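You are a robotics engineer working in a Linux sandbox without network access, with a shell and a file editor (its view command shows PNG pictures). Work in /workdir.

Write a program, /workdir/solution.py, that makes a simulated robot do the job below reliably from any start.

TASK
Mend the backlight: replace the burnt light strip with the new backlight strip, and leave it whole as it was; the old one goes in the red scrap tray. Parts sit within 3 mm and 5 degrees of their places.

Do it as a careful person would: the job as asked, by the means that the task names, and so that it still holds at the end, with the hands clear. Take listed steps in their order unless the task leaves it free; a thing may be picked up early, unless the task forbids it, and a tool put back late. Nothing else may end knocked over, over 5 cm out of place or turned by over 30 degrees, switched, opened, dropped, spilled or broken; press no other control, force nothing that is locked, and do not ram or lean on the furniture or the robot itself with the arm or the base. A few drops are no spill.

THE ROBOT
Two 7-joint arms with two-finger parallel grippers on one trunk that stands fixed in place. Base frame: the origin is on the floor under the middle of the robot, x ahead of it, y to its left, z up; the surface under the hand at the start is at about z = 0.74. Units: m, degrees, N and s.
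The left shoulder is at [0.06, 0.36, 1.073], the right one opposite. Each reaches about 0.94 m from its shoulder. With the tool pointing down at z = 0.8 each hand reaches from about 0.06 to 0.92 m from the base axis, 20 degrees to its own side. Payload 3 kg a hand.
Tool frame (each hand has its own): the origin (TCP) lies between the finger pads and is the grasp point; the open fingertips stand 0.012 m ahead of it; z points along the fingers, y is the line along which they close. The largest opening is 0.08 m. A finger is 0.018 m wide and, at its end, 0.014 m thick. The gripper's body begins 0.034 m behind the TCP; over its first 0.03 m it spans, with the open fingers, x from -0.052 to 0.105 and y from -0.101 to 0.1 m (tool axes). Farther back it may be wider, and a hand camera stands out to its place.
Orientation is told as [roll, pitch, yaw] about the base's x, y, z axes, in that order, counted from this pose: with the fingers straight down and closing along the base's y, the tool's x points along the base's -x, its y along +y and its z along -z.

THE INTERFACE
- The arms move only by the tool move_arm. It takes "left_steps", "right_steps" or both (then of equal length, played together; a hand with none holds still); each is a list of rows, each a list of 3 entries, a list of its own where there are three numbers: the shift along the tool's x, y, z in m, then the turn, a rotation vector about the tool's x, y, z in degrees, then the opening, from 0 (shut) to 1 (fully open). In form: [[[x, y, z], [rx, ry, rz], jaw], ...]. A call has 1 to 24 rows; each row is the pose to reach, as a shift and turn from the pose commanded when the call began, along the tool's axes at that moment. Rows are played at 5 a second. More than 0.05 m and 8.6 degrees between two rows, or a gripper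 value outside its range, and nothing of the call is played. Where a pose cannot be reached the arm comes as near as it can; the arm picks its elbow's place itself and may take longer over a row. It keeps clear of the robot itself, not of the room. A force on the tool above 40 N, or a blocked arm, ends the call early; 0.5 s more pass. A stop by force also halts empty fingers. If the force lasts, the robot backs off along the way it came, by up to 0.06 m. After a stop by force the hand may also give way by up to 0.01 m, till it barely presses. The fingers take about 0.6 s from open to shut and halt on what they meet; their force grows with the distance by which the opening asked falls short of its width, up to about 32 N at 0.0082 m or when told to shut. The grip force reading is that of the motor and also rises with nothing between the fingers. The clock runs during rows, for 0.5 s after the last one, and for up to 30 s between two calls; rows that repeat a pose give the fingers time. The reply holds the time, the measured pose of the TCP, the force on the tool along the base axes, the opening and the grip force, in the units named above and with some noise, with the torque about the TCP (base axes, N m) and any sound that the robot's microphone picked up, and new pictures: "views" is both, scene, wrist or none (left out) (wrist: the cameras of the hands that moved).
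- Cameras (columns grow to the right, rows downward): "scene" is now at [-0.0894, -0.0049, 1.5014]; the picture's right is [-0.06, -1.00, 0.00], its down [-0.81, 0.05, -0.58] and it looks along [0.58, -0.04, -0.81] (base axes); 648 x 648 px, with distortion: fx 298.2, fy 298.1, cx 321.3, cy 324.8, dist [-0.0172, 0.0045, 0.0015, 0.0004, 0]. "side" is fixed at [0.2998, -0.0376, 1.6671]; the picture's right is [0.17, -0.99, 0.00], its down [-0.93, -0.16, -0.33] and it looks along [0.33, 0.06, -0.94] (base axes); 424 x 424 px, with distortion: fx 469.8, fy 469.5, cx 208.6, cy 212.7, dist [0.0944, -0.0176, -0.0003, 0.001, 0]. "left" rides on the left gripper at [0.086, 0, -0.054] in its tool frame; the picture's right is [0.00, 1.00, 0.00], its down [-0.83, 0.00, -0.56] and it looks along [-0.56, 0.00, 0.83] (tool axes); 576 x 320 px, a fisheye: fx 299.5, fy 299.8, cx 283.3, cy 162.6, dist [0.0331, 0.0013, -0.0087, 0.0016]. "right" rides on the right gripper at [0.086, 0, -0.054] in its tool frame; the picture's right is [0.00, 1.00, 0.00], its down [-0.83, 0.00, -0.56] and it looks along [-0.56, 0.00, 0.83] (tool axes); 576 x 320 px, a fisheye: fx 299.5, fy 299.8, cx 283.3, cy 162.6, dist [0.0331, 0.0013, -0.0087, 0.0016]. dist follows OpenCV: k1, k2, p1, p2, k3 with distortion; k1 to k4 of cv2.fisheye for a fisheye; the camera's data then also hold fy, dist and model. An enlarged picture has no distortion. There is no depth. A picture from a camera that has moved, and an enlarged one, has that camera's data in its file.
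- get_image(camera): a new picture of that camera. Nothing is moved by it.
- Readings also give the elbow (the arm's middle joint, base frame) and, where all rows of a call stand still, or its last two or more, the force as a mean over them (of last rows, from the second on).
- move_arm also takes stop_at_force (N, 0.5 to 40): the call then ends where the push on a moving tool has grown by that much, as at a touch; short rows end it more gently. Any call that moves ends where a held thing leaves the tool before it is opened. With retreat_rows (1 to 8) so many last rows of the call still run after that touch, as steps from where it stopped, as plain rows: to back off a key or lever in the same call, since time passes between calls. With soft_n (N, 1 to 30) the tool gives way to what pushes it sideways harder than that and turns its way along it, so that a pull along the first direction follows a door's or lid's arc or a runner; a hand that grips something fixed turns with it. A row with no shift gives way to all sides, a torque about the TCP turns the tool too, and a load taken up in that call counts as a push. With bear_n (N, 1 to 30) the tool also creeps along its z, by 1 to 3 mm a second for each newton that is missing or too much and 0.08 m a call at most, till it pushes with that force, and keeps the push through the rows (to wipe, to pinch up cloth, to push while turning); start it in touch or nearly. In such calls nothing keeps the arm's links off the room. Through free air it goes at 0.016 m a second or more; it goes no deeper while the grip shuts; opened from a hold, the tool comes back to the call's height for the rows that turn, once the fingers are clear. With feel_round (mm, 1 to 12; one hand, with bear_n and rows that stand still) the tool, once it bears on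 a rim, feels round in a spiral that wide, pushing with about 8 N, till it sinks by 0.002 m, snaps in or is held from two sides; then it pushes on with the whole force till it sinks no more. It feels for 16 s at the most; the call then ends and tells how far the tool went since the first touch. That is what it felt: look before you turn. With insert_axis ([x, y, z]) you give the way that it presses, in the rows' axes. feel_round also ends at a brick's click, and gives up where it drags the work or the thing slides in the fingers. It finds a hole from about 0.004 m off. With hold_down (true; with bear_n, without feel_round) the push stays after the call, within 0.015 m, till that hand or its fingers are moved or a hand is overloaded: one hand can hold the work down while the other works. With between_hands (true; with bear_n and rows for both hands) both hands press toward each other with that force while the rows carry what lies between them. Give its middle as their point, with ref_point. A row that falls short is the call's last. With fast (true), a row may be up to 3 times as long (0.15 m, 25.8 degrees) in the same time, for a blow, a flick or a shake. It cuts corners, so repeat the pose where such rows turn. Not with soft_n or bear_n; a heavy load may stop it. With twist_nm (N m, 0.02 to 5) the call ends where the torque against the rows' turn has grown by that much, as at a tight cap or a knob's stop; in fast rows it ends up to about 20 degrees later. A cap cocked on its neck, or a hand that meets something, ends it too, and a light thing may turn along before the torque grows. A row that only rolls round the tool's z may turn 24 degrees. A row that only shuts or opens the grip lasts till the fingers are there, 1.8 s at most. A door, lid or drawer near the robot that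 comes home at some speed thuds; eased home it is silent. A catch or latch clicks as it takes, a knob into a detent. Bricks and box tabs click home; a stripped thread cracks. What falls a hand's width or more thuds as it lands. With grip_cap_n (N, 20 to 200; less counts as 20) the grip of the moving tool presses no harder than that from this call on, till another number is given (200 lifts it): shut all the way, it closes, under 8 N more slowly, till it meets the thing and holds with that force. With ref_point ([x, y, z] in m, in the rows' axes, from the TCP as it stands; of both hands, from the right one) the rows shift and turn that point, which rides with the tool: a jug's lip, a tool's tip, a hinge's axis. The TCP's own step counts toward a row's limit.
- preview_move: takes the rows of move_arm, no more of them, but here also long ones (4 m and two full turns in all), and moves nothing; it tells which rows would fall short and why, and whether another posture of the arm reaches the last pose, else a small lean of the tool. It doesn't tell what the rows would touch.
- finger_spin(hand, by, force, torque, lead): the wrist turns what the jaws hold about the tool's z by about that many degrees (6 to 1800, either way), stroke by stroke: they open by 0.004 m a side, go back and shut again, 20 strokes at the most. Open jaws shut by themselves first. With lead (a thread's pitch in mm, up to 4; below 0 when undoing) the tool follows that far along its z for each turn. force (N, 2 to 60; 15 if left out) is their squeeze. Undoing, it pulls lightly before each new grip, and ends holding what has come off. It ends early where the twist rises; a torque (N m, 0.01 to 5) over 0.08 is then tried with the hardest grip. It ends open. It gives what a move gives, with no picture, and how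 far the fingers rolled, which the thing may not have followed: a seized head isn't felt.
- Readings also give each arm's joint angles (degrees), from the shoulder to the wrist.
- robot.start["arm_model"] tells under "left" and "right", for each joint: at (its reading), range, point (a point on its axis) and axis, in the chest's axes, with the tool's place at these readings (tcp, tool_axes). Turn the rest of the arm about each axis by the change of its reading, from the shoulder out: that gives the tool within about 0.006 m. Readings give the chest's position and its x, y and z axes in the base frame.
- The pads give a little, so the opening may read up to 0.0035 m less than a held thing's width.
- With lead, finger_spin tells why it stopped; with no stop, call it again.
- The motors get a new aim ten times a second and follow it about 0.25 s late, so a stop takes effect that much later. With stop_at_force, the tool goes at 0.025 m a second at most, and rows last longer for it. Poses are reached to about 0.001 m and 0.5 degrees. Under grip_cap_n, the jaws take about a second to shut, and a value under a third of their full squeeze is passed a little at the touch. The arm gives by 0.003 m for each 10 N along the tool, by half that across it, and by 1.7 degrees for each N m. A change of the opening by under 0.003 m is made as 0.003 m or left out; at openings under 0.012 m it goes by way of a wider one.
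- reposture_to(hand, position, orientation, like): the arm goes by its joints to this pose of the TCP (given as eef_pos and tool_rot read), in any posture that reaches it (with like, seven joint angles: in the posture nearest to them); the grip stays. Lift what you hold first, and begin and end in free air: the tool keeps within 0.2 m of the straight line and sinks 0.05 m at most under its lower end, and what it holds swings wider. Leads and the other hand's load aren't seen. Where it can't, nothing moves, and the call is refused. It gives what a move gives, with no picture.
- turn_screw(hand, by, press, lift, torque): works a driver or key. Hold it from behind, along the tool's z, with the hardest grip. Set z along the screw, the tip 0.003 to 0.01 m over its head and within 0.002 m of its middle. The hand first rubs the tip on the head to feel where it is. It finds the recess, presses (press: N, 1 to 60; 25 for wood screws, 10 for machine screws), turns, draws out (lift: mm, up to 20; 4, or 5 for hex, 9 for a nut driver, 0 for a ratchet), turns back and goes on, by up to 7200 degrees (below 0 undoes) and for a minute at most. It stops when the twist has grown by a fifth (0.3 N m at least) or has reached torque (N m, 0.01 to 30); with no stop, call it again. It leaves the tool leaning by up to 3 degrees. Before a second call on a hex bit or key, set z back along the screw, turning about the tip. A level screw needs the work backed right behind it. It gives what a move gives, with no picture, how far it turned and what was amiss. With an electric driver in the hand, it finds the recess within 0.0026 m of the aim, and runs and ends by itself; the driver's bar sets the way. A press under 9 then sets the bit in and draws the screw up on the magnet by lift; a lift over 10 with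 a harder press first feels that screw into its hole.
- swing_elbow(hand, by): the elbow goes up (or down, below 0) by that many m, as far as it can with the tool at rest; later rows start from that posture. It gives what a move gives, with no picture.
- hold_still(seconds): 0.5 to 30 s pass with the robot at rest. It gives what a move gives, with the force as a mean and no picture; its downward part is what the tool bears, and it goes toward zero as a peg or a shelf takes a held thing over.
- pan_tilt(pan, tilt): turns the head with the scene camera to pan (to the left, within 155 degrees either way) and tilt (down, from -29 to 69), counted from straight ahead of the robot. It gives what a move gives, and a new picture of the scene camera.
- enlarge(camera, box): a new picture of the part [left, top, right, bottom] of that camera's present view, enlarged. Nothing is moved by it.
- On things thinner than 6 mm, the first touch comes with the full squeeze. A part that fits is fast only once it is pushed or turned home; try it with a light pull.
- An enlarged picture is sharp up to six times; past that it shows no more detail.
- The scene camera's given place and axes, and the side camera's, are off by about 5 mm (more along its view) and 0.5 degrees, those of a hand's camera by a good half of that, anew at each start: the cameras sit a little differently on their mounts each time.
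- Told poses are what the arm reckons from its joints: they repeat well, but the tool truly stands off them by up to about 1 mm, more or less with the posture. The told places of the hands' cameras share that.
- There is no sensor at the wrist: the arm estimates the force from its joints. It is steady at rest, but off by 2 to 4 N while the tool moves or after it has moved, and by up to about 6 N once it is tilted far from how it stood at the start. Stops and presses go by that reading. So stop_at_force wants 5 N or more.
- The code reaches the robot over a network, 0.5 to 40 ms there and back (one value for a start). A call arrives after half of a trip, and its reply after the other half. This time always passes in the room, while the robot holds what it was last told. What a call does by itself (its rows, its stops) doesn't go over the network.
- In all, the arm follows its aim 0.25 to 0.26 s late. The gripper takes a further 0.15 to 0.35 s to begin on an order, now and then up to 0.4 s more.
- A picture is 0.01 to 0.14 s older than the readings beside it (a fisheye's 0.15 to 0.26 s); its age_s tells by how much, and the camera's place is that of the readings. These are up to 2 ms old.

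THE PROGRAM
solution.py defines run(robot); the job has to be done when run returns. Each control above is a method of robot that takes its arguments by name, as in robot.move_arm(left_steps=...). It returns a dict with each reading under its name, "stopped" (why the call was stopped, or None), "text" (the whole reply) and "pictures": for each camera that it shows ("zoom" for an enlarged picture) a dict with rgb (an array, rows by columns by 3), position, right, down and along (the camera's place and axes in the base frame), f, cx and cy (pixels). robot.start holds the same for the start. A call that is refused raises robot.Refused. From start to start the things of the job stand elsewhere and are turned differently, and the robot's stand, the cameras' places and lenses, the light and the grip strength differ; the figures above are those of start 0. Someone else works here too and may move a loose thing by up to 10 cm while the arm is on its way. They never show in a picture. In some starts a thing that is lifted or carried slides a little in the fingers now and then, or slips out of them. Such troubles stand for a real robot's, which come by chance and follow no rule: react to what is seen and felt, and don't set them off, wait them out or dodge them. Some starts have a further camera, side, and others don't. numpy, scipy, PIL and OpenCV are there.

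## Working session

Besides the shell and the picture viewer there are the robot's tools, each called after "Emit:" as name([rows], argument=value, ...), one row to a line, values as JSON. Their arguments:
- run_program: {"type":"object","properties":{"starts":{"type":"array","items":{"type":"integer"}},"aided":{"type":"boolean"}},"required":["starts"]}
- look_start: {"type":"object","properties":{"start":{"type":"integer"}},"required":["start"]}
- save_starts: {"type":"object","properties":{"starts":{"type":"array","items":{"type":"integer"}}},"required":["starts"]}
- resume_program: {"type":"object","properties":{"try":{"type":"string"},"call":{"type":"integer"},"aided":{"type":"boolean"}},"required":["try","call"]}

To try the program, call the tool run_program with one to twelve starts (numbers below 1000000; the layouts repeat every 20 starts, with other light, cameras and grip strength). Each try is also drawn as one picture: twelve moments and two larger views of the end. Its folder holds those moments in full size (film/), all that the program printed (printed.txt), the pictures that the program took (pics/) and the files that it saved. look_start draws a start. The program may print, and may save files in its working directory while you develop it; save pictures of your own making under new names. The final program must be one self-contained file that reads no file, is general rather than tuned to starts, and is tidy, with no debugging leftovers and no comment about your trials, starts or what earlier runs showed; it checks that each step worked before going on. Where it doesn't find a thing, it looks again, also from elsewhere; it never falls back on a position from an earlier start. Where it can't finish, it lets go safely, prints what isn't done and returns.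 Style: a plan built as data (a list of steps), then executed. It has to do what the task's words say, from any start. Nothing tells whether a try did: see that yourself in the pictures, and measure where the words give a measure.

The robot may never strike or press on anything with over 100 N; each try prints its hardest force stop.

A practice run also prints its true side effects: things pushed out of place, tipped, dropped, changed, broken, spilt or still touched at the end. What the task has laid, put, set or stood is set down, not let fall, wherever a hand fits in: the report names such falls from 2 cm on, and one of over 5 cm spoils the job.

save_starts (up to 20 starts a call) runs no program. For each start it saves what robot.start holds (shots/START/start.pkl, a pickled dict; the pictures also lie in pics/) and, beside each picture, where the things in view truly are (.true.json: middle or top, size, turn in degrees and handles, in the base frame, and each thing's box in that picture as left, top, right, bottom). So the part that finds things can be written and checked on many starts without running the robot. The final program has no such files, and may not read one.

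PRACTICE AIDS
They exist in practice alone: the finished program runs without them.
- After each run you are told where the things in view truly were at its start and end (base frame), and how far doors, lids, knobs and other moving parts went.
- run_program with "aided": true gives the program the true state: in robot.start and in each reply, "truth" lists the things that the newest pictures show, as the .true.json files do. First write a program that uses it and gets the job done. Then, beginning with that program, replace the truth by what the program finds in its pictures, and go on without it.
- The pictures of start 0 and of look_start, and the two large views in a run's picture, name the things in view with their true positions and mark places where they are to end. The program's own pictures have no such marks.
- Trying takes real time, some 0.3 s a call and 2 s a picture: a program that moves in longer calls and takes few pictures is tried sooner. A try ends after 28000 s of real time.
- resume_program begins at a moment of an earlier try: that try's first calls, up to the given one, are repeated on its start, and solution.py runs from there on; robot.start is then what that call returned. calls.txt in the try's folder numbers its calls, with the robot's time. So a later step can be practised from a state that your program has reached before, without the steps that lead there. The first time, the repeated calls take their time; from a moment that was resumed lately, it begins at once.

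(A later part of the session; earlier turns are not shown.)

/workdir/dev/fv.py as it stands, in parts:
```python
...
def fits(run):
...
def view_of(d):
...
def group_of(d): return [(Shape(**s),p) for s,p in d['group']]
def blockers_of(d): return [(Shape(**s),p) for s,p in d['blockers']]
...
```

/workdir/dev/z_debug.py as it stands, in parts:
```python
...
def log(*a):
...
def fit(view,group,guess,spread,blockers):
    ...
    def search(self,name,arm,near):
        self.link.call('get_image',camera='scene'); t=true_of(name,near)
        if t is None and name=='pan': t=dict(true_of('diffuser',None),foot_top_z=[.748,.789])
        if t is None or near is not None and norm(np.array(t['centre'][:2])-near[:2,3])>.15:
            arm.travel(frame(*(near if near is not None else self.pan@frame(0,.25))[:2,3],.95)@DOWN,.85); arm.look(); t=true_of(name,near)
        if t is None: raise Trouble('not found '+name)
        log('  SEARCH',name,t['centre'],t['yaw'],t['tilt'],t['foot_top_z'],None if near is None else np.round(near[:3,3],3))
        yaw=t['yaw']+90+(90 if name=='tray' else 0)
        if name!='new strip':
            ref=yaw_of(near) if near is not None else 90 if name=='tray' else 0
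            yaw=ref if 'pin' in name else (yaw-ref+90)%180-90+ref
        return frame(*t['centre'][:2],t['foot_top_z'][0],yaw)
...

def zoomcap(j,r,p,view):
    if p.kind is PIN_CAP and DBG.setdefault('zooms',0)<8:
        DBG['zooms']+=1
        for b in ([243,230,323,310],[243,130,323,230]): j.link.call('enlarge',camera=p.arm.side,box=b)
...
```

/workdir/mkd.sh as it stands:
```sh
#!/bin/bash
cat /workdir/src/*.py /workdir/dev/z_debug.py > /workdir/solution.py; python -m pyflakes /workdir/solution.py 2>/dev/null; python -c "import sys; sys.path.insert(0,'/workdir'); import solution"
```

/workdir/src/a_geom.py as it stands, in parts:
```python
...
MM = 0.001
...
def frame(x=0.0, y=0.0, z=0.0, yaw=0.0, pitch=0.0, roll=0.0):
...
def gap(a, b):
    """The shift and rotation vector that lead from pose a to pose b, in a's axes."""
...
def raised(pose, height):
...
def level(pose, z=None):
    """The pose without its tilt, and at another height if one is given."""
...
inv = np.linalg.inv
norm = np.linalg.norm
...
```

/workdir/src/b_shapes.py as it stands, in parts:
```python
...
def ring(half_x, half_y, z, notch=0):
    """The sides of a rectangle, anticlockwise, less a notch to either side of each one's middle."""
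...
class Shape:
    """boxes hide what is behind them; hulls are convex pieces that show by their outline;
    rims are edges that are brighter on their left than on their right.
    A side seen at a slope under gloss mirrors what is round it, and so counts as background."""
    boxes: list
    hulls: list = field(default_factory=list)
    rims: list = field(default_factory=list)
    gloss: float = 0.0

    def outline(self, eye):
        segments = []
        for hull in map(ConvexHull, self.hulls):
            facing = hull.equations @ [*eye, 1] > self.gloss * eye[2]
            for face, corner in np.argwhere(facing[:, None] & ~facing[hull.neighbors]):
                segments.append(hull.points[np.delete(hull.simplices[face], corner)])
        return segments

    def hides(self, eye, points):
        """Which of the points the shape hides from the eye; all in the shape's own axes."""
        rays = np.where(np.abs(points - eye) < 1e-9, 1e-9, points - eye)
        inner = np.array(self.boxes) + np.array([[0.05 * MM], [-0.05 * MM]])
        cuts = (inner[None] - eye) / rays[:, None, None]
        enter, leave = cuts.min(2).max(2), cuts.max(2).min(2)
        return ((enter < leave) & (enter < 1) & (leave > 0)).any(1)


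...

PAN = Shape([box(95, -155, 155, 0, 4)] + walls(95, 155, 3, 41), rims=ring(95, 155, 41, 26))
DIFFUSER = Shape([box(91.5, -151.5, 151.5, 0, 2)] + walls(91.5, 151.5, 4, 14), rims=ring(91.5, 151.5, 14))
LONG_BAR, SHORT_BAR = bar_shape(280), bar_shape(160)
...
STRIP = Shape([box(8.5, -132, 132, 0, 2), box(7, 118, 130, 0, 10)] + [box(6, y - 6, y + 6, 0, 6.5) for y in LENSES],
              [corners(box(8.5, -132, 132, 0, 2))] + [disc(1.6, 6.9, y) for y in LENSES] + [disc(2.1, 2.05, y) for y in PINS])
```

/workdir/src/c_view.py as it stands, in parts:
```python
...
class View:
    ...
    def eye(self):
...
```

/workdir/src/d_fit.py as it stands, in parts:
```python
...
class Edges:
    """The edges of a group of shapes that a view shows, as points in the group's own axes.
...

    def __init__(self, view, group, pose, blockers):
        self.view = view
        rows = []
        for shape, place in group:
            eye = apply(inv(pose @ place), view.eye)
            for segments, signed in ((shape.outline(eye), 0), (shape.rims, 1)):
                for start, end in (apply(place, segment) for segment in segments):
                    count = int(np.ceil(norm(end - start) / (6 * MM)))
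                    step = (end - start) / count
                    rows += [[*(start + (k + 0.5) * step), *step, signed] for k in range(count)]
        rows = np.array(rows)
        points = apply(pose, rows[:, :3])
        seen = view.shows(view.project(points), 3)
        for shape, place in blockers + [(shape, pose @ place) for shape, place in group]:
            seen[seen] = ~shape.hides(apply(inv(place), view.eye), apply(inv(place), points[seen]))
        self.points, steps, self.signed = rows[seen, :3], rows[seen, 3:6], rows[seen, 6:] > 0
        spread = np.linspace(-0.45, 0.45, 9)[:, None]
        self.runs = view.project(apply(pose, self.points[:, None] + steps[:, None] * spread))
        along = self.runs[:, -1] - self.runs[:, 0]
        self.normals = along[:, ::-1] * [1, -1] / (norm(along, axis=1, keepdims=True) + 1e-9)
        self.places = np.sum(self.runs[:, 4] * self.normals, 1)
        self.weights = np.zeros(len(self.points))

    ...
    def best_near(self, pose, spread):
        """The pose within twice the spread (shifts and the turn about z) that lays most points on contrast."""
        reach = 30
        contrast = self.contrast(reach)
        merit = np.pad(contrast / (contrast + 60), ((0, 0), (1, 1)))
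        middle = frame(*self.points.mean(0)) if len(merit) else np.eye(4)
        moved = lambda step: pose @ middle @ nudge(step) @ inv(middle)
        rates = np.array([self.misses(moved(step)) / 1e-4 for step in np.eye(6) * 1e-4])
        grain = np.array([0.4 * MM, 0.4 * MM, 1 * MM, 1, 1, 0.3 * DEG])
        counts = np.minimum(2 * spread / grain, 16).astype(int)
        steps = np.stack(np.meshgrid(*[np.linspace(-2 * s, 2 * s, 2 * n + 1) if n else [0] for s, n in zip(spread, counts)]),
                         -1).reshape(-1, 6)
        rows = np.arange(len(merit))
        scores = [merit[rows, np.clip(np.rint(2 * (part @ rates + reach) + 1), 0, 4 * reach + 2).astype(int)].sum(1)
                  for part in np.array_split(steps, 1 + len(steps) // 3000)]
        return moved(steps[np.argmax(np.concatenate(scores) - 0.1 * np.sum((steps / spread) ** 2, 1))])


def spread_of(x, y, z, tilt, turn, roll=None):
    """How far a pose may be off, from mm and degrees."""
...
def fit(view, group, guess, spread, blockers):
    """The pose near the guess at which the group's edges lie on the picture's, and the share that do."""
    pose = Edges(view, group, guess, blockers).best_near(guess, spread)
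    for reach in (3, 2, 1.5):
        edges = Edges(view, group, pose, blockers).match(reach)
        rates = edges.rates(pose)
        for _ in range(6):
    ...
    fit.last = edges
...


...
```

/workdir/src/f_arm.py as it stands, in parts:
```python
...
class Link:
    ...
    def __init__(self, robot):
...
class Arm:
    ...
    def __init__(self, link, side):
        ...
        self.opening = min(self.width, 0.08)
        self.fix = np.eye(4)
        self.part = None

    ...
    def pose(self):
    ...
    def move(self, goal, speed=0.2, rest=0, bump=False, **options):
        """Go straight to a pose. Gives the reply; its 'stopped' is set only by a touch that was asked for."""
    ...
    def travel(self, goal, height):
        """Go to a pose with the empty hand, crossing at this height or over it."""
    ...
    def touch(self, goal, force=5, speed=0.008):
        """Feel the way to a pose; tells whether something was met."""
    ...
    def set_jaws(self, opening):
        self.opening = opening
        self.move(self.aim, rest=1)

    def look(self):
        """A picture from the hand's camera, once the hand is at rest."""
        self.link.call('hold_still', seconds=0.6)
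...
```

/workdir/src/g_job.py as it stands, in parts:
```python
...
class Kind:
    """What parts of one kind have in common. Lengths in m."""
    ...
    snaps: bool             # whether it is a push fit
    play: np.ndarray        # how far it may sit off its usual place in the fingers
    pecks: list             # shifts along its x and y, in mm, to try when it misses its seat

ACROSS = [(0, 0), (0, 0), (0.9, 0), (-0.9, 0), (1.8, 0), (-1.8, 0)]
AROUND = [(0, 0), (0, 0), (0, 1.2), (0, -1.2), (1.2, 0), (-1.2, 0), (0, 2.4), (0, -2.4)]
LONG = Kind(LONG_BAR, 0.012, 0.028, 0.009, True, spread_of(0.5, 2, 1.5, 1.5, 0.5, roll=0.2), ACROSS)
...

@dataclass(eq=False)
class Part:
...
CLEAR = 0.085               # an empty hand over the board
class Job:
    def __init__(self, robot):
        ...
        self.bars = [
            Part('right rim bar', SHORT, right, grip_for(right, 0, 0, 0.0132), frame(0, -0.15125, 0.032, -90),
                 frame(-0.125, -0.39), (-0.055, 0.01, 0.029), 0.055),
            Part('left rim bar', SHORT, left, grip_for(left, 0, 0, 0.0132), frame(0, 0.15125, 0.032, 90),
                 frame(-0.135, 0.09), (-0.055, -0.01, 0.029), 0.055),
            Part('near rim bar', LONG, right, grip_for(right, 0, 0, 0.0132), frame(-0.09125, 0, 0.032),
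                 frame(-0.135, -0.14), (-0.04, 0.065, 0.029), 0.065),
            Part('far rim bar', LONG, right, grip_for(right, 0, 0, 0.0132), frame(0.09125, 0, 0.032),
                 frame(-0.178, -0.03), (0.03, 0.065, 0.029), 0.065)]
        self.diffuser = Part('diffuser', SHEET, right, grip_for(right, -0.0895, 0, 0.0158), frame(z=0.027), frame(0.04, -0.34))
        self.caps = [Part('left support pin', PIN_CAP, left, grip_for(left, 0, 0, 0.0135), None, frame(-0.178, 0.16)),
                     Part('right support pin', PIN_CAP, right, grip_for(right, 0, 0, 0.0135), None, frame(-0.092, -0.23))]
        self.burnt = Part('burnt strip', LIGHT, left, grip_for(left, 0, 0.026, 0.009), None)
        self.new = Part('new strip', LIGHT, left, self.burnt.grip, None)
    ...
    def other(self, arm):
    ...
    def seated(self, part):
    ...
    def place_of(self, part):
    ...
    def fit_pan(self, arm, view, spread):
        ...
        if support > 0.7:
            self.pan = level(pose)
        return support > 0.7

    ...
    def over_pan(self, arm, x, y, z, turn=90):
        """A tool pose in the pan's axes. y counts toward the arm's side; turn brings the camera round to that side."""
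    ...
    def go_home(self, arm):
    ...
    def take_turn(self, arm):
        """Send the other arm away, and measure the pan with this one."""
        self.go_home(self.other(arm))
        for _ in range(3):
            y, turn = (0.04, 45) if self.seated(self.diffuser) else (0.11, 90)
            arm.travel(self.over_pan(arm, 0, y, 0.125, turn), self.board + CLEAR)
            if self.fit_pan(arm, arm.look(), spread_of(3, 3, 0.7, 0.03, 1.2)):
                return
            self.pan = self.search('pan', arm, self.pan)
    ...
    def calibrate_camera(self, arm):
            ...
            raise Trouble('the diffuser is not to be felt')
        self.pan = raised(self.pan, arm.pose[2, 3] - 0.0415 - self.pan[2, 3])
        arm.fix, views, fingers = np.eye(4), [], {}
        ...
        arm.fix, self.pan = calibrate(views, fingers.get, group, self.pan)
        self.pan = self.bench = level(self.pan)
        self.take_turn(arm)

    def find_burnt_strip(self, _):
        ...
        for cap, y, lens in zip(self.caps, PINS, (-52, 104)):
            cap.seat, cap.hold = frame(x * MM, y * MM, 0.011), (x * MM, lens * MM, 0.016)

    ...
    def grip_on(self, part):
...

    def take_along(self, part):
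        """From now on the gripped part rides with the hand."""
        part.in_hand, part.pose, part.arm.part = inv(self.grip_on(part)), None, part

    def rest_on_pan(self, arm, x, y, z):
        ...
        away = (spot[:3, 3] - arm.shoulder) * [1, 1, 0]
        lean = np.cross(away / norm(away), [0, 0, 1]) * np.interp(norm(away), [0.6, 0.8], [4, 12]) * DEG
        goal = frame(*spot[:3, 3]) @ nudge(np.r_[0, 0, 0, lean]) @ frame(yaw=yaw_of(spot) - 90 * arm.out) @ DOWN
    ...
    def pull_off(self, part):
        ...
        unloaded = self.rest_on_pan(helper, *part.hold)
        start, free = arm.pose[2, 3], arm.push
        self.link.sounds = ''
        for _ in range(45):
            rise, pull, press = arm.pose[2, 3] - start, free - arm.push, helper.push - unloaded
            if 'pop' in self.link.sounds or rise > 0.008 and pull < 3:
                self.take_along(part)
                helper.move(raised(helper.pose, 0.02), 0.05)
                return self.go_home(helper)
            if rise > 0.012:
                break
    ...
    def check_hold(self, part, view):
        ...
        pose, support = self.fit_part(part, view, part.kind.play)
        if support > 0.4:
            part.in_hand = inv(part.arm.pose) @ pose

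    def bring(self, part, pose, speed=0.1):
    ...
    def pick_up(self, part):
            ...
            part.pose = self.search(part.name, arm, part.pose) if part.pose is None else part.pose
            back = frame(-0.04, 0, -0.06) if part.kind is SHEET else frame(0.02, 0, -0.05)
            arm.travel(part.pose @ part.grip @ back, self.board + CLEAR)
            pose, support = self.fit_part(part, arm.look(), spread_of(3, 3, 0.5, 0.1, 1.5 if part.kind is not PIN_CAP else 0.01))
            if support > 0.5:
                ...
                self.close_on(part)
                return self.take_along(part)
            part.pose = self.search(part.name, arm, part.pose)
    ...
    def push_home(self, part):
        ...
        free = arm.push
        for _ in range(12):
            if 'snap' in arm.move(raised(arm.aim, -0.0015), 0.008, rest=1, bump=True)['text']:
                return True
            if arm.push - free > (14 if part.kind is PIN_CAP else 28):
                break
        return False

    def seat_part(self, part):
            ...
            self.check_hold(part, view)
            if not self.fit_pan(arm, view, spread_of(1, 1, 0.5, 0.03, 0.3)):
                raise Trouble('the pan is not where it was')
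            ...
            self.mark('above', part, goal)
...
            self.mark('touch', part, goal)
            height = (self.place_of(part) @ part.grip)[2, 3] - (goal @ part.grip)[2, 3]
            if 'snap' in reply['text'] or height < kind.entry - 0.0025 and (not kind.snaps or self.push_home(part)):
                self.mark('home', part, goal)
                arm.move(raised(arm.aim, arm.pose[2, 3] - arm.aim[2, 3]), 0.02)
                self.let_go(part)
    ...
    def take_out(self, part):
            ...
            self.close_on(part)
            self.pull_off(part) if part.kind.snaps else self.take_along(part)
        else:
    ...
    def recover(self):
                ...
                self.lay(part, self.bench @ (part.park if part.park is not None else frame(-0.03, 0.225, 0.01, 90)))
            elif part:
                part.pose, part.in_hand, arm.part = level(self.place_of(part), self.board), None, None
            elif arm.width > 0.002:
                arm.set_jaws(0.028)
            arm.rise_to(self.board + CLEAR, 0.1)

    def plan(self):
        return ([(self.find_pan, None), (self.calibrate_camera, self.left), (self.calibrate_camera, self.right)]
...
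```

```bash
cd /workdir
python - <<'E'
def rep(a,b):
    global s
    assert s.count(a)>=1,a
    s=s.replace(a,b)
s=open('src/b_shapes.py').read()
rep("""    rims are edges that are brighter on their left than on their right.
""","""    rims are edges that are brighter on their left than on their right; voids are lines with no such edge.
""")
rep("""    gloss: float = 0.0
""","""    voids: list = field(default_factory=list)
    gloss: float = 0.0
""")
rep("rims=ring(95, 155, 41, 26))","rims=ring(95, 155, 41, 26), voids=ring(98.7, 158.7, 41, 26))")
open('src/b_shapes.py','w').write(s)

s=open('src/d_fit.py').read()
rep("def __init__(self, view, group, pose, blockers):","def __init__(self, view, group, pose, blockers, voids=False):")
rep("((shape.outline(eye), 0), (shape.rims, 1)):","((shape.outline(eye), 0), (shape.rims, 1), (shape.voids * voids, -1)):")
rep("self.points, steps, self.signed = rows[seen, :3], rows[seen, 3:6], rows[seen, 6:] > 0","self.points, steps, self.signed, self.void = rows[seen, :3], rows[seen, 3:6], rows[seen, 6:] != 0, rows[seen, 6:] < 0")
rep("merit = np.pad(contrast / (contrast + 60), ((0, 0), (1, 1)))","merit = np.pad(np.where(self.void, -0.7, 1) * contrast / (contrast + 60), ((0, 0), (1, 1)))")
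rep("pose = Edges(view, group, guess, blockers).best_near(guess, spread)","pose = Edges(view, group, guess, blockers, voids=True).best_near(guess, spread)")
open('src/d_fit.py','w').write(s)

s=open('src/f_arm.py').read()
rep("""        self.opening = opening
        self.move(self.aim, rest=1)
""","""        self.opening = opening
        for _ in range(3):
            if not self.move(self.aim, rest=1, bump=True)['stopped']:
                break
""")
rep("""        self.fix = np.eye(4)
""","""        self.fix, self.board = np.eye(4), None
""")
open('src/f_arm.py','w').write(s)

s=open('src/g_job.py').read()
rep("""    play: np.ndarray """,'''    viewpoint: np.ndarray   # the tool's pose for a close look, in the axes of its grip
    play: np.ndarray ''')
i=s.index("AROUND = "); j=s.index("@dataclass(eq=False)")
s=s[:i]+'''AROUND = [(0, 0), (0, 1.2), (0, -1.2), (1.2, 0), (-1.2, 0), (0, 2.4), (0, -2.4)]
LONG = Kind(LONG_BAR, 0.012, 0.024, 0.009, True, frame(0.075, 0, -0.06), spread_of(0.5, 2, 0.3, 1.5, 0.5, roll=0.2), ACROSS)
SHORT = Kind(SHORT_BAR, 0.012, 0.024, 0.009, True, frame(0.02, 0, -0.05), LONG.play, ACROSS)
SHEET = Kind(DIFFUSER, 0.004, 0.024, 0.014, False, frame(-0.04, 0, -0.06), spread_of(0.5, 1, 0.3, 0.3, 0.5, roll=0.5), AROUND)
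PIN_CAP = Kind(CAP, 0.0125, 0.026, 0.0065, True, frame(0, 0, -0.05), spread_of(0.3, 1.5, 0.1, 0.3, 0.01, roll=0.2), AROUND)
LIGHT = Kind(STRIP, 0.0165, 0.030, 0.008, False, frame(0.02, 0, -0.05), spread_of(0.5, 1.5, 1.5, 1.5, 0.5, roll=0.5), AROUND)


'''+s[j:]
s=s.replace("0, 0, 0.0132)","0, 0, 0.0127)").replace(", 0.032, ",", 0.0313, ").replace(", 0.032)",", 0.0313)")
rep("(-0.055, 0.01, 0.029), 0.055)","(0, 0.005, 0.0285))")
rep("(-0.055, -0.01, 0.029), 0.055)","(0, -0.005, 0.0285))")
s=s.replace("0.065, 0.029)","0.065, 0.0285)").replace("lens * MM, 0.016)","lens * MM, 0.0155)")
s=s.replace("frame(-0.135,","frame(-0.144,").replace("frame(-0.178,","frame(-0.182,").replace("frame(-0.092, -0.23)","frame(-0.098, -0.23)")
s=s.replace("-0.0895, 0, 0.0158","-0.0895, 0, 0.0152").replace("0, 0, 0.0135)","0, 0, 0.013)").replace("0.026, 0.009)","0.026, 0.0085)")
rep("[0.6, 0.8], [4, 12]","[0.6, 0.8], [7, 12]")
rep("arm.pose[2, 3] - 0.0415 - self.pan[2, 3])","arm.pose[2, 3] - 0.0408 - self.pan[2, 3])")
rep("""        self.pan = self.bench = level(self.pan)
""","""        self.pan = self.bench = level(self.pan)
        arm.board = self.board
""")
rep("""        self.go_home(self.other(arm))
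        for _ in range(3):
            y, turn = (0.04, 45) if self.seated(self.diffuser) else (0.11, 90)
            arm.travel(self.over_pan(arm, 0, y, 0.125, turn), self.board + CLEAR)
            if self.fit_pan(arm, arm.look(), spread_of(3, 3, 0.7, 0.03, 1.2)):""","""        self.go_home(self.other(arm))
        self.pan, self.bench = level(self.pan, arm.board), level(self.bench, arm.board)
        for _ in range(3):
            x, y, turn = (-0.025, 0.065, 45) if self.seated(self.diffuser) else (0, 0.11, 90)
            arm.travel(self.over_pan(arm, x, y, 0.125, turn), self.board + CLEAR)
            if self.fit_pan(arm, arm.look(), spread_of(3, 3, 0.2, 0.03, 1.2)):""")
rep("self.pan = level(pose)\n","self.pan = level(pose, arm.board)\n")
rep("spread_of(1, 1, 0.5, 0.03, 0.3)","spread_of(1, 1, 0.2, 0.03, 0.3)")
rep("""        part.in_hand, part.pose, part.arm.part = inv(self.grip_on(part)), None, part
""","""        arm, grip = part.arm, self.grip_on(part)
        x, _, z = gap(self.place_of(part) @ grip, gripped_at)[:3]
        part.in_hand, part.pose, arm.part = inv(grip @ frame(x, 0, z)), None, part
""")
rep("def take_along(self, part):","def take_along(self, part, gripped_at):")
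rep("""        start, free = arm.pose[2, 3], arm.push
        self.link.sounds""","""        gripped_at, start, free = arm.pose, arm.pose[2, 3], arm.push
        self.link.sounds""")
rep("""                self.take_along(part)
""","""                self.take_along(part, gripped_at)
""")
rep("return self.take_along(part)","return self.take_along(part, arm.pose)")
rep("else self.take_along(part)","else self.take_along(part, arm.pose)")
rep("if rise > 0.012:","if rise > 0.018:")
rep("helper.move(raised(helper.pose, 0.02), 0.05)","helper.move(raised(helper.pose, 0.02), 0.05, bump=True)")
rep("""        if support > 0.4:
            part.in_hand = inv(part.arm.pose) @ pose
""","""        if part.kind is PIN_CAP:
            return support > 0.5 and norm(gap(self.place_of(part), pose)[:3]) < 2.2 * MM
        if support > 0.5:
            part.in_hand = inv(part.arm.pose) @ pose
        return support > 0.5
""")
rep("""            back = frame(-0.04, 0, -0.06) if part.kind is SHEET else frame(0.02, 0, -0.05)
            arm.travel(part.pose @ part.grip @ back, self.board + CLEAR)""","""            part.pose = level(part.pose, self.board) if part.park is not None and part.pose[2, 3] < self.board + 0.003 else part.pose
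            arm.travel(part.pose @ part.grip @ part.kind.viewpoint, self.board + CLEAR)""")
rep("spread_of(3, 3, 0.5, 0.1, 1.5 if","spread_of(3, 3, 0.1 if part.kind is PIN_CAP else 0.4, 0.1, 1.5 if")
rep("""        for _ in range(12):
            if 'snap' in arm.move(raised(arm.aim, -0.0015), 0.008, rest=1, bump=True)['text']:
                return True
            if arm.push - free > (14 if part.kind is PIN_CAP else 28):
                break
        return False
""","""        for _ in range(14):
            if 'snap' in self.link.sounds or arm.push - free > (16 if part.kind is PIN_CAP else 38):
                break
            if arm.move(raised(arm.aim, -0.0015), 0.008, rest=1, bump=True)['stopped']:
                break
        return 'snap' in self.link.sounds
""")
rep("""            reply = arm.move(raised(goal, -0.003) @ inv(part.in_hand), 0.007, stop_at_force=6)
""","""            self.link.sounds = ''
            arm.touch(raised(goal, -0.003) @ inv(part.in_hand), 6, 0.007)
""")
rep("if 'snap' in reply['text'] or height","if 'snap' in self.link.sounds or height")
rep("arm.move(raised(arm.aim, arm.pose[2, 3] - arm.aim[2, 3]), 0.02)","arm.move(raised(arm.aim, arm.pose[2, 3] - arm.aim[2, 3]), 0.02, bump=True)")
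rep("""            elif part:
                part.pose, part.in_hand, arm.part = level(self.place_of(part), self.board), None, None
""","""            elif part:
                part.pose, part.in_hand, arm.part = level(self.place_of(part), self.board), None, None
                arm.opening = 0.024
                arm.travel(part.pose @ part.grip @ frame(0.03, 0, -0.16), self.board + CLEAR)
                arm.look()
                part.pose = self.search(part.name, arm, part.pose)
""")
open('src/g_job.py','w').write(s)
s=open('dev/z_debug.py').read()
s=s[:s.index("\ndef zoomcap")]
rep("log('  SEARCH',name","log('  NOTE' if near is not None else '  SEARCH',name")
open('dev/z_debug.py','w').write(s)
E
./mkd.sh; python - <<'E'
import sys; sys.path.insert(0,'/workdir/dev')
from fv import *
for run,ks in (('20',(16,23,77)),('23:3',(92,13)),('23:9',(71,))):
    F=fits(run)
    for k in ks:
        d=F[k]; g=[(PAN,np.eye(4))]+group_of(d)[1:]
        P,s=fit(view_of(d),g,d['guess'],spread_of(3,3,.2,.03,1.2),blockers_of(d)); t=[t for t in d['truth'] if 'pan' in t['name']][0]
        print(run,k,np.round((np.array(t['centre'][:2])-P[:2,3])*1e3,1),round(s,2))
E
sed -n '/put_in diffuser/,/put_in far/p' runs/023_start3/log.txt | cut -c1-110 | head -18
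```

```text
20 16 [-0.1 -0.8] 0.98
20 23 [-14.6  -0.6] 0.6
20 77 [-2.3 -0.3] 1.0
23:3 92 [1.  3.8] 0.92
23:3 13 [0.5 0.9] 0.88
23:9 71 [-2.2  2.7] 0.92
== put_in diffuser #480 t=566.9
  pan r #486 f65 [0.0 1.5 -0.3 | 0.00 -0.00 0.50] s=0.97/118 
  part #490 f66 [0.2 1.1 0.0 | 0.04 -0.05 -0.08] s=1.00/64 T(-0,-0,0 yaw 0 tilt 0) w=24.1
  held #496 f67 [-0.5 -0.0 -0.4 | -0.16 0.55 0.24] s=0.88/17 T(-0,-1,-2 yaw -0 tilt 1) w=3.5
  held #499 f68 [-0.6 0.0 -0.2 | -0.11 0.30 -0.70] s=0.94/18 T(0,-1,-1 yaw 1 tilt 0) w=3.5
  pan r #499 f69 [0.5 -0.0 -0.0 | -0.00 0.00 -0.05] s=1.00/10 T(-1,1,-0 yaw 0 tilt 0)
  above [0.0 0.3 16.0 | -0.17 0.05 0.08] F=-1
  touch [-0.4 -0.4 11.8 | -0.47 -0.06 -0.22] F=-1
  held #505 f70 [-0.2 0.0 -0.2 | -0.15 0.32 -1.05] s=0.72/18 T(1,-1,-1 yaw 2 tilt 1) w=3.5
  held #508 f71 [-0.3 0.0 -0.1 | -0.11 0.11 -0.63] s=0.74/19 T(1,-1,-2 yaw 2 tilt 1) w=3.5
  pan r #508 f72 [-0.1 -0.0 0.0 | 0.00 -0.00 0.02] s=1.00/8 T(-0,1,-0 yaw 0 tilt 0)
  above [0.1 0.3 16.3 | 0.19 -0.11 0.19] F=-1
  touch [-0.1 0.6 14.5 | 0.29 -0.10 0.19] F=1
  held #514 f73 [-0.7 0.0 -0.1 | -0.13 0.22 -0.25] s=0.68/19 T(2,-0,-1 yaw 2 tilt 0) w=3.5
  held #517 f74 [-0.7 0.0 0.1 | -0.03 -0.10 -0.12] s=0.68/19 T(2,-1,-1 yaw 2 tilt 0) w=3.5
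  pan r #517 f75 [-0.0 0.0 0.0 | 0.00 0.00 0.00] s=0.00/0 T(-0,1,-0 yaw 0 tilt 0)
  TROUBLE the pan is not where it was #517
  held #521 f76 [-0.0 -0.0 -0.1 | -0.08 0.15 0.07] s=0.21/19 T(2,-1,-2 yaw 2 tilt 0) w=3.5
```

```bash
cd /workdir && wc -l src/*.py dev/z_debug.py && cat mkd.sh && cat src/a_geom.py src/b_shapes.py
```

```text
   57 src/a_geom.py
   80 src/b_shapes.py
   45 src/c_view.py
  124 src/d_fit.py
  157 src/f_arm.py
  389 src/g_job.py
   92 dev/z_debug.py
  944 total
#!/bin/bash
cat /workdir/src/*.py /workdir/dev/z_debug.py > /workdir/solution.py; python -m pyflakes /workdir/solution.py 2>/dev/null; python -c "import sys; sys.path.insert(0,'/workdir'); import solution"
"""Mend the backlight: open it, swap the burnt light strip for the new one, close it again."""
import itertools
from dataclasses import dataclass, field

import cv2
import numpy as np
from scipy.optimize import least_squares
from scipy.spatial import ConvexHull
from scipy.spatial.transform import Rotation

MM = 0.001
DEG = np.pi / 180


# ---------------------------------------------------------------- poses (4 x 4 matrices)

def frame(x=0.0, y=0.0, z=0.0, yaw=0.0, pitch=0.0, roll=0.0):
    pose = np.eye(4)
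    pose[:3, :3] = Rotation.from_euler('xyz', [roll, pitch, yaw], degrees=True).as_matrix()
    pose[:3, 3] = x, y, z
    return pose


def nudge(step):
    """The pose of a shift (m) and a rotation vector (rad), six numbers in all."""
    pose = np.eye(4)
    pose[:3, :3] = Rotation.from_rotvec(step[3:]).as_matrix()
    pose[:3, 3] = step[:3]
    return pose


def gap(a, b):
    """The shift and rotation vector that lead from pose a to pose b, in a's axes."""
    rel = np.linalg.inv(a) @ b
    return np.r_[rel[:3, 3], Rotation.from_matrix(rel[:3, :3]).as_rotvec()]


def apply(pose, points):
    return np.asarray(points) @ pose[:3, :3].T + pose[:3, 3]


def raised(pose, height):
    return frame(z=height) @ pose


def yaw_of(pose):
    return np.degrees(np.arctan2(pose[1, 0], pose[0, 0]))


def level(pose, z=None):
    """The pose without its tilt, and at another height if one is given."""
    return frame(pose[0, 3], pose[1, 3], pose[2, 3] if z is None else z, yaw_of(pose))


inv = np.linalg.inv
norm = np.linalg.norm
DOWN = frame(pitch=180)                     # the tool with its fingers straight down


# ---------------------------------------------------------------- shapes
# Each shape has its origin under its middle and its length along y. Sizes are given in mm.

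def box(half_x, y0, y1, z0, z1, x=0):
    """The low and the high corner of a box."""
    return np.array([(x - half_x, y0, z0), (x + half_x, y1, z1)]) * MM


def corners(block):
    return np.array(list(itertools.product(*block.T)))


def circle(radius, z, y=0, count=16):
    angles = np.linspace(0, 2 * np.pi, count, endpoint=False)
    return np.c_[radius * np.cos(angles), y + radius * np.sin(angles), np.full(count, z)] * MM


def walls(half_x, half_y, thick, top):
    return ([box(thick / 2, -half_y, half_y, 0, top, side * (half_x - thick / 2)) for side in (-1, 1)]
            + [box(half_x, y, y + thick, 0, top) for y in (-half_y, half_y - thick)])


def ring(half_x, half_y, z, notch=0):
    """The sides of a rectangle, anticlockwise, less a notch to either side of each one's middle."""
    sides = []
    for quarter, (across, along) in enumerate([(half_x, half_y), (half_y, half_x)] * 2):
        for a, b in ((-along, -notch), (notch, along)):
            sides.append(apply(frame(yaw=90 * quarter), np.array([(across, a, z), (across, b, z)]) * MM))
    return sides


@dataclass
class Shape:
    """boxes hide what is behind them; hulls are convex pieces that show by their outline;
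    rims are edges that are brighter on their left than on their right; voids are lines with no such edge.
    A side seen at a slope under gloss mirrors what is round it, and so counts as background."""
    boxes: list
    hulls: list = field(default_factory=list)
    rims: list = field(default_factory=list)
    voids: list = field(default_factory=list)
    gloss: float = 0.0

    def outline(self, eye):
        segments = []
        for hull in map(ConvexHull, self.hulls):
            facing = hull.equations @ [*eye, 1] > self.gloss * eye[2]
            for face, corner in np.argwhere(facing[:, None] & ~facing[hull.neighbors]):
                segments.append(hull.points[np.delete(hull.simplices[face], corner)])
        return segments

    def hides(self, eye, points):
        """Which of the points the shape hides from the eye; all in the shape's own axes."""
        rays = np.where(np.abs(points - eye) < 1e-9, 1e-9, points - eye)
        inner = np.array(self.boxes) + np.array([[0.05 * MM], [-0.05 * MM]])
        cuts = (inner[None] - eye) / rays[:, None, None]
        enter, leave = cuts.min(2).max(2), cuts.max(2).min(2)
        return ((enter < leave) & (enter < 1) & (leave > 0)).any(1)


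def bar_shape(length):
    block = box(5.9, -length / 2, length / 2, 0, 11.9)
    return Shape([block], [corners(block)], gloss=0.3)


def disc(radius, z, y):
    return np.vstack([circle(radius * 1.04, z, y, 8), [(0, y * MM, (z + 0.01) * MM)]])


LENSES = (-104, -52, 0, 52, 104)
PINS = (78, -26)
ROWS = (-55, 0, 55)

PAN = Shape([box(95, -155, 155, 0, 4)] + walls(95, 155, 3, 41), rims=ring(95, 155, 41, 26), voids=ring(98.7, 158.7, 41, 26))
DIFFUSER = Shape([box(91.5, -151.5, 151.5, 0, 2)] + walls(91.5, 151.5, 4, 14), rims=ring(91.5, 151.5, 14))
LONG_BAR, SHORT_BAR = bar_shape(280), bar_shape(160)
CAP = Shape([box(4, -4, 4, 0, 10)], [np.vstack([circle(6.4, 0), circle(6.4, 10), circle(0.9, 15.6)])])
STRIP = Shape([box(8.5, -132, 132, 0, 2), box(7, 118, 130, 0, 10)] + [box(6, y - 6, y + 6, 0, 6.5) for y in LENSES],
              [corners(box(8.5, -132, 132, 0, 2))] + [disc(1.6, 6.9, y) for y in LENSES] + [disc(2.1, 2.05, y) for y in PINS])
```

```bash
cd /workdir && cat src/c_view.py src/d_fit.py
```

```text
# ---------------------------------------------------------------- pictures

class View:
    """A picture and its camera. fix is the camera's true pose in the axes of its told one."""

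    def __init__(self, picture, fix=np.eye(4)):
        self.rgb = picture['rgb'].astype(np.float32)
        self.told = np.eye(4)
        axes = np.array([picture['right'], picture['down'], picture['along']]).T
        self.told[:3, :3] = Rotation.from_matrix(axes).as_matrix()
        self.told[:3, 3] = picture['position']
        self.pose = self.told @ fix
        self.focal = np.array([picture['f'], picture.get('fy', picture['f'])])
        self.centre = np.array([picture['cx'], picture['cy']])
        self.model, self.dist = picture.get('model'), picture.get('dist')

    @property
    def eye(self):
        return self.pose[:3, 3]

    def project(self, points):
        """Pixels of points in the base frame; far outside the picture for what is behind the lens."""
        local = apply(inv(self.pose), points)
        flat = local[..., :2] / np.maximum(local[..., 2:], 1e-4)
        radius = np.maximum(norm(flat, axis=-1, keepdims=True), 1e-9)
        if self.model == 'fisheye':
            angle = np.arctan(radius)
            flat = flat * angle * np.polyval([*self.dist[::-1], 1], angle ** 2) / radius
        elif self.model:
            k1, k2, p1, p2, k3 = self.dist
            x, y, r2 = flat[..., :1], flat[..., 1:], np.minimum(radius ** 2, 4)
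            flat = flat * np.polyval([k3, k2, k1, 1], r2) + np.concatenate(
                [2 * p1 * x * y + p2 * (r2 + 2 * x * x), p1 * (r2 + 2 * y * y) + 2 * p2 * x * y], -1)
        return np.where(local[..., 2:] > 0.005, flat * self.focal + self.centre, -1e4)

    def shows(self, pixels, margin=0):
        limit = np.array(self.rgb.shape[1::-1]) - 1 - margin
        return ((pixels >= margin) & (pixels <= limit)).all(-1)


def sample(image, pixels):
    """The image's values at an array of rows by columns of pixel places."""
    return cv2.remap(image, pixels.astype(np.float32), None, cv2.INTER_CUBIC, borderMode=cv2.BORDER_REPLICATE)


# ---------------------------------------------------------------- fitting shapes to pictures

class Edges:
    """The edges of a group of shapes that a view shows, as points in the group's own axes.

    group and blockers are lists of (shape, pose): in the group's axes, and in the base frame."""

    def __init__(self, view, group, pose, blockers, voids=False):
        self.view = view
        rows = []
        for shape, place in group:
            eye = apply(inv(pose @ place), view.eye)
            for segments, signed in ((shape.outline(eye), 0), (shape.rims, 1), (shape.voids * voids, -1)):
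                for start, end in (apply(place, segment) for segment in segments):
                    count = int(np.ceil(norm(end - start) / (6 * MM)))
                    step = (end - start) / count
                    rows += [[*(start + (k + 0.5) * step), *step, signed] for k in range(count)]
        rows = np.array(rows)
        points = apply(pose, rows[:, :3])
        seen = view.shows(view.project(points), 3)
        for shape, place in blockers + [(shape, pose @ place) for shape, place in group]:
            seen[seen] = ~shape.hides(apply(inv(place), view.eye), apply(inv(place), points[seen]))
        self.points, steps, self.signed, self.void = rows[seen, :3], rows[seen, 3:6], rows[seen, 6:] != 0, rows[seen, 6:] < 0
        spread = np.linspace(-0.45, 0.45, 9)[:, None]
        self.runs = view.project(apply(pose, self.points[:, None] + steps[:, None] * spread))
        along = self.runs[:, -1] - self.runs[:, 0]
        self.normals = along[:, ::-1] * [1, -1] / (norm(along, axis=1, keepdims=True) + 1e-9)
        self.places = np.sum(self.runs[:, 4] * self.normals, 1)
        self.weights = np.zeros(len(self.points))

    def contrast(self, reach):
        """The picture's contrast across each edge point, from -reach to reach in half pixels."""
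        offsets = np.arange(-reach - 0.5, reach + 0.6, 0.5)
        if not len(self.points):
            return np.zeros((0, len(offsets) - 2))
        pixels = self.runs[:, :, None] + offsets[:, None] * self.normals[:, None, None]
        colours = sample(self.view.rgb, pixels.reshape(-1, len(offsets), 2)).reshape(*pixels.shape[:3], 3).mean(1)
        change = colours[:, 2:] - colours[:, :-2]
        wrong_way = self.signed & (change[..., 0] < 0)
        gain = np.maximum(1, 120 / (35 + colours[:, 1:-1].mean(2)))
        return norm(change, axis=2) * gain * ~wrong_way * self.view.shows(pixels[:, 4, 1:-1], 1)

    def match(self, reach):
        """Tie each point to the clearest edge of the picture near it, and weigh it by that edge's contrast."""
        contrast = self.contrast(reach + 0.5)
        left, mid, right = contrast[:, :-2], contrast[:, 1:-1], contrast[:, 2:]
        offsets = np.arange(-reach, reach + 0.1, 0.5)
        merit = np.where((mid > left) & (mid >= right), mid, 0) * np.exp(-(offsets / reach) ** 2)
        best = np.arange(len(mid)), merit.argmax(1)
        bend = np.minimum(left[best] - 2 * mid[best] + right[best], -1e-6)
        found = merit[best] > 0
        self.places = self.places + found * (offsets[best[1]] + 0.25 * (left[best] - right[best]) / bend)
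        self.weights = found * np.clip((mid[best] - 5) / 30, 0, 1) ** 0.5
        return self

    def misses(self, pose):
        """By how many pixels the points miss their places if the group has this pose."""
        return np.sum(self.view.project(apply(pose, self.points)) * self.normals, 1) - self.places

    def rates(self, pose):
        """How the misses change as the pose shifts and turns, one row for each of the six ways."""
        return np.array([self.misses(pose @ nudge(step)) - self.misses(pose) for step in np.eye(6) * 1e-5]) / 1e-5

    def support(self, pose):
        """The share of the points that lie on a clear edge."""
        return np.sum((self.weights > 0.4) & (np.abs(self.misses(pose)) < 1)) / max(len(self.points), 6)

    def best_near(self, pose, spread):
        """The pose within twice the spread (shifts and the turn about z) that lays most points on contrast."""
        reach = 30
        contrast = self.contrast(reach)
        merit = np.pad(np.where(self.void, -0.7, 1) * contrast / (contrast + 60), ((0, 0), (1, 1)))
        middle = frame(*self.points.mean(0)) if len(merit) else np.eye(4)
        moved = lambda step: pose @ middle @ nudge(step) @ inv(middle)
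        rates = np.array([self.misses(moved(step)) / 1e-4 for step in np.eye(6) * 1e-4])
        grain = np.array([0.4 * MM, 0.4 * MM, 1 * MM, 1, 1, 0.3 * DEG])
        counts = np.minimum(2 * spread / grain, 16).astype(int)
        steps = np.stack(np.meshgrid(*[np.linspace(-2 * s, 2 * s, 2 * n + 1) if n else [0] for s, n in zip(spread, counts)]),
                         -1).reshape(-1, 6)
        rows = np.arange(len(merit))
        scores = [merit[rows, np.clip(np.rint(2 * (part @ rates + reach) + 1), 0, 4 * reach + 2).astype(int)].sum(1)
                  for part in np.array_split(steps, 1 + len(steps) // 3000)]
        return moved(steps[np.argmax(np.concatenate(scores) - 0.1 * np.sum((steps / spread) ** 2, 1))])


def spread_of(x, y, z, tilt, turn, roll=None):
    """How far a pose may be off, from mm and degrees."""
    return np.array([x * MM, y * MM, z * MM, tilt * DEG, (tilt if roll is None else roll) * DEG, turn * DEG])


def fit(view, group, guess, spread, blockers):
    """The pose near the guess at which the group's edges lie on the picture's, and the share that do."""
    pose = Edges(view, group, guess, blockers, voids=True).best_near(guess, spread)
    for reach in (3, 2, 1.5):
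        edges = Edges(view, group, pose, blockers).match(reach)
        rates = edges.rates(pose)
        for _ in range(6):
            misses = edges.misses(pose)
            weighted = rates * edges.weights ** 2 / (0.6 ** 2 + misses ** 2)
            pose = pose @ nudge(np.linalg.solve(weighted @ rates.T + np.diag(spread ** -2.0),
                                                gap(pose, guess) / spread ** 2 - weighted @ misses))
    fit.last = edges
    return pose, edges.support(pose)


def calibrate(views, blockers, group, guess):
    """The true pose of a hand's camera in the axes of its told one, and the group's pose, from several views.

    blockers gives for a view what may hide the group in it."""
    spread = np.r_[spread_of(3, 3, 3, 0.3, 0.3), spread_of(20, 20, 0.1, 0.05, 5)]
    poses = [fit(view, group, guess, spread_of(5, 5, 4, 0.3, 1), blockers(view))[0] for view in views]
    edges = [Edges(view, group, pose, blockers(view)).match(2) for view, pose in zip(views, poses)]

    def costs(x):
        fix, pose = nudge(x[:6] * spread[:6]), guess @ nudge(x[6:] * spread[6:])
        seen_as = [view.pose @ inv(view.told @ fix) @ pose for view in views]
        return np.concatenate([0.3 * e.weights * (e.misses(a) - e.misses(b)) for e, a, b in zip(edges, seen_as, poses)] + [x])

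    result = least_squares(costs, np.zeros(12))
    x = result.x * spread
    calibrate.last = poses, result
    return nudge(x[:6]), guess @ nudge(x[6:])
```

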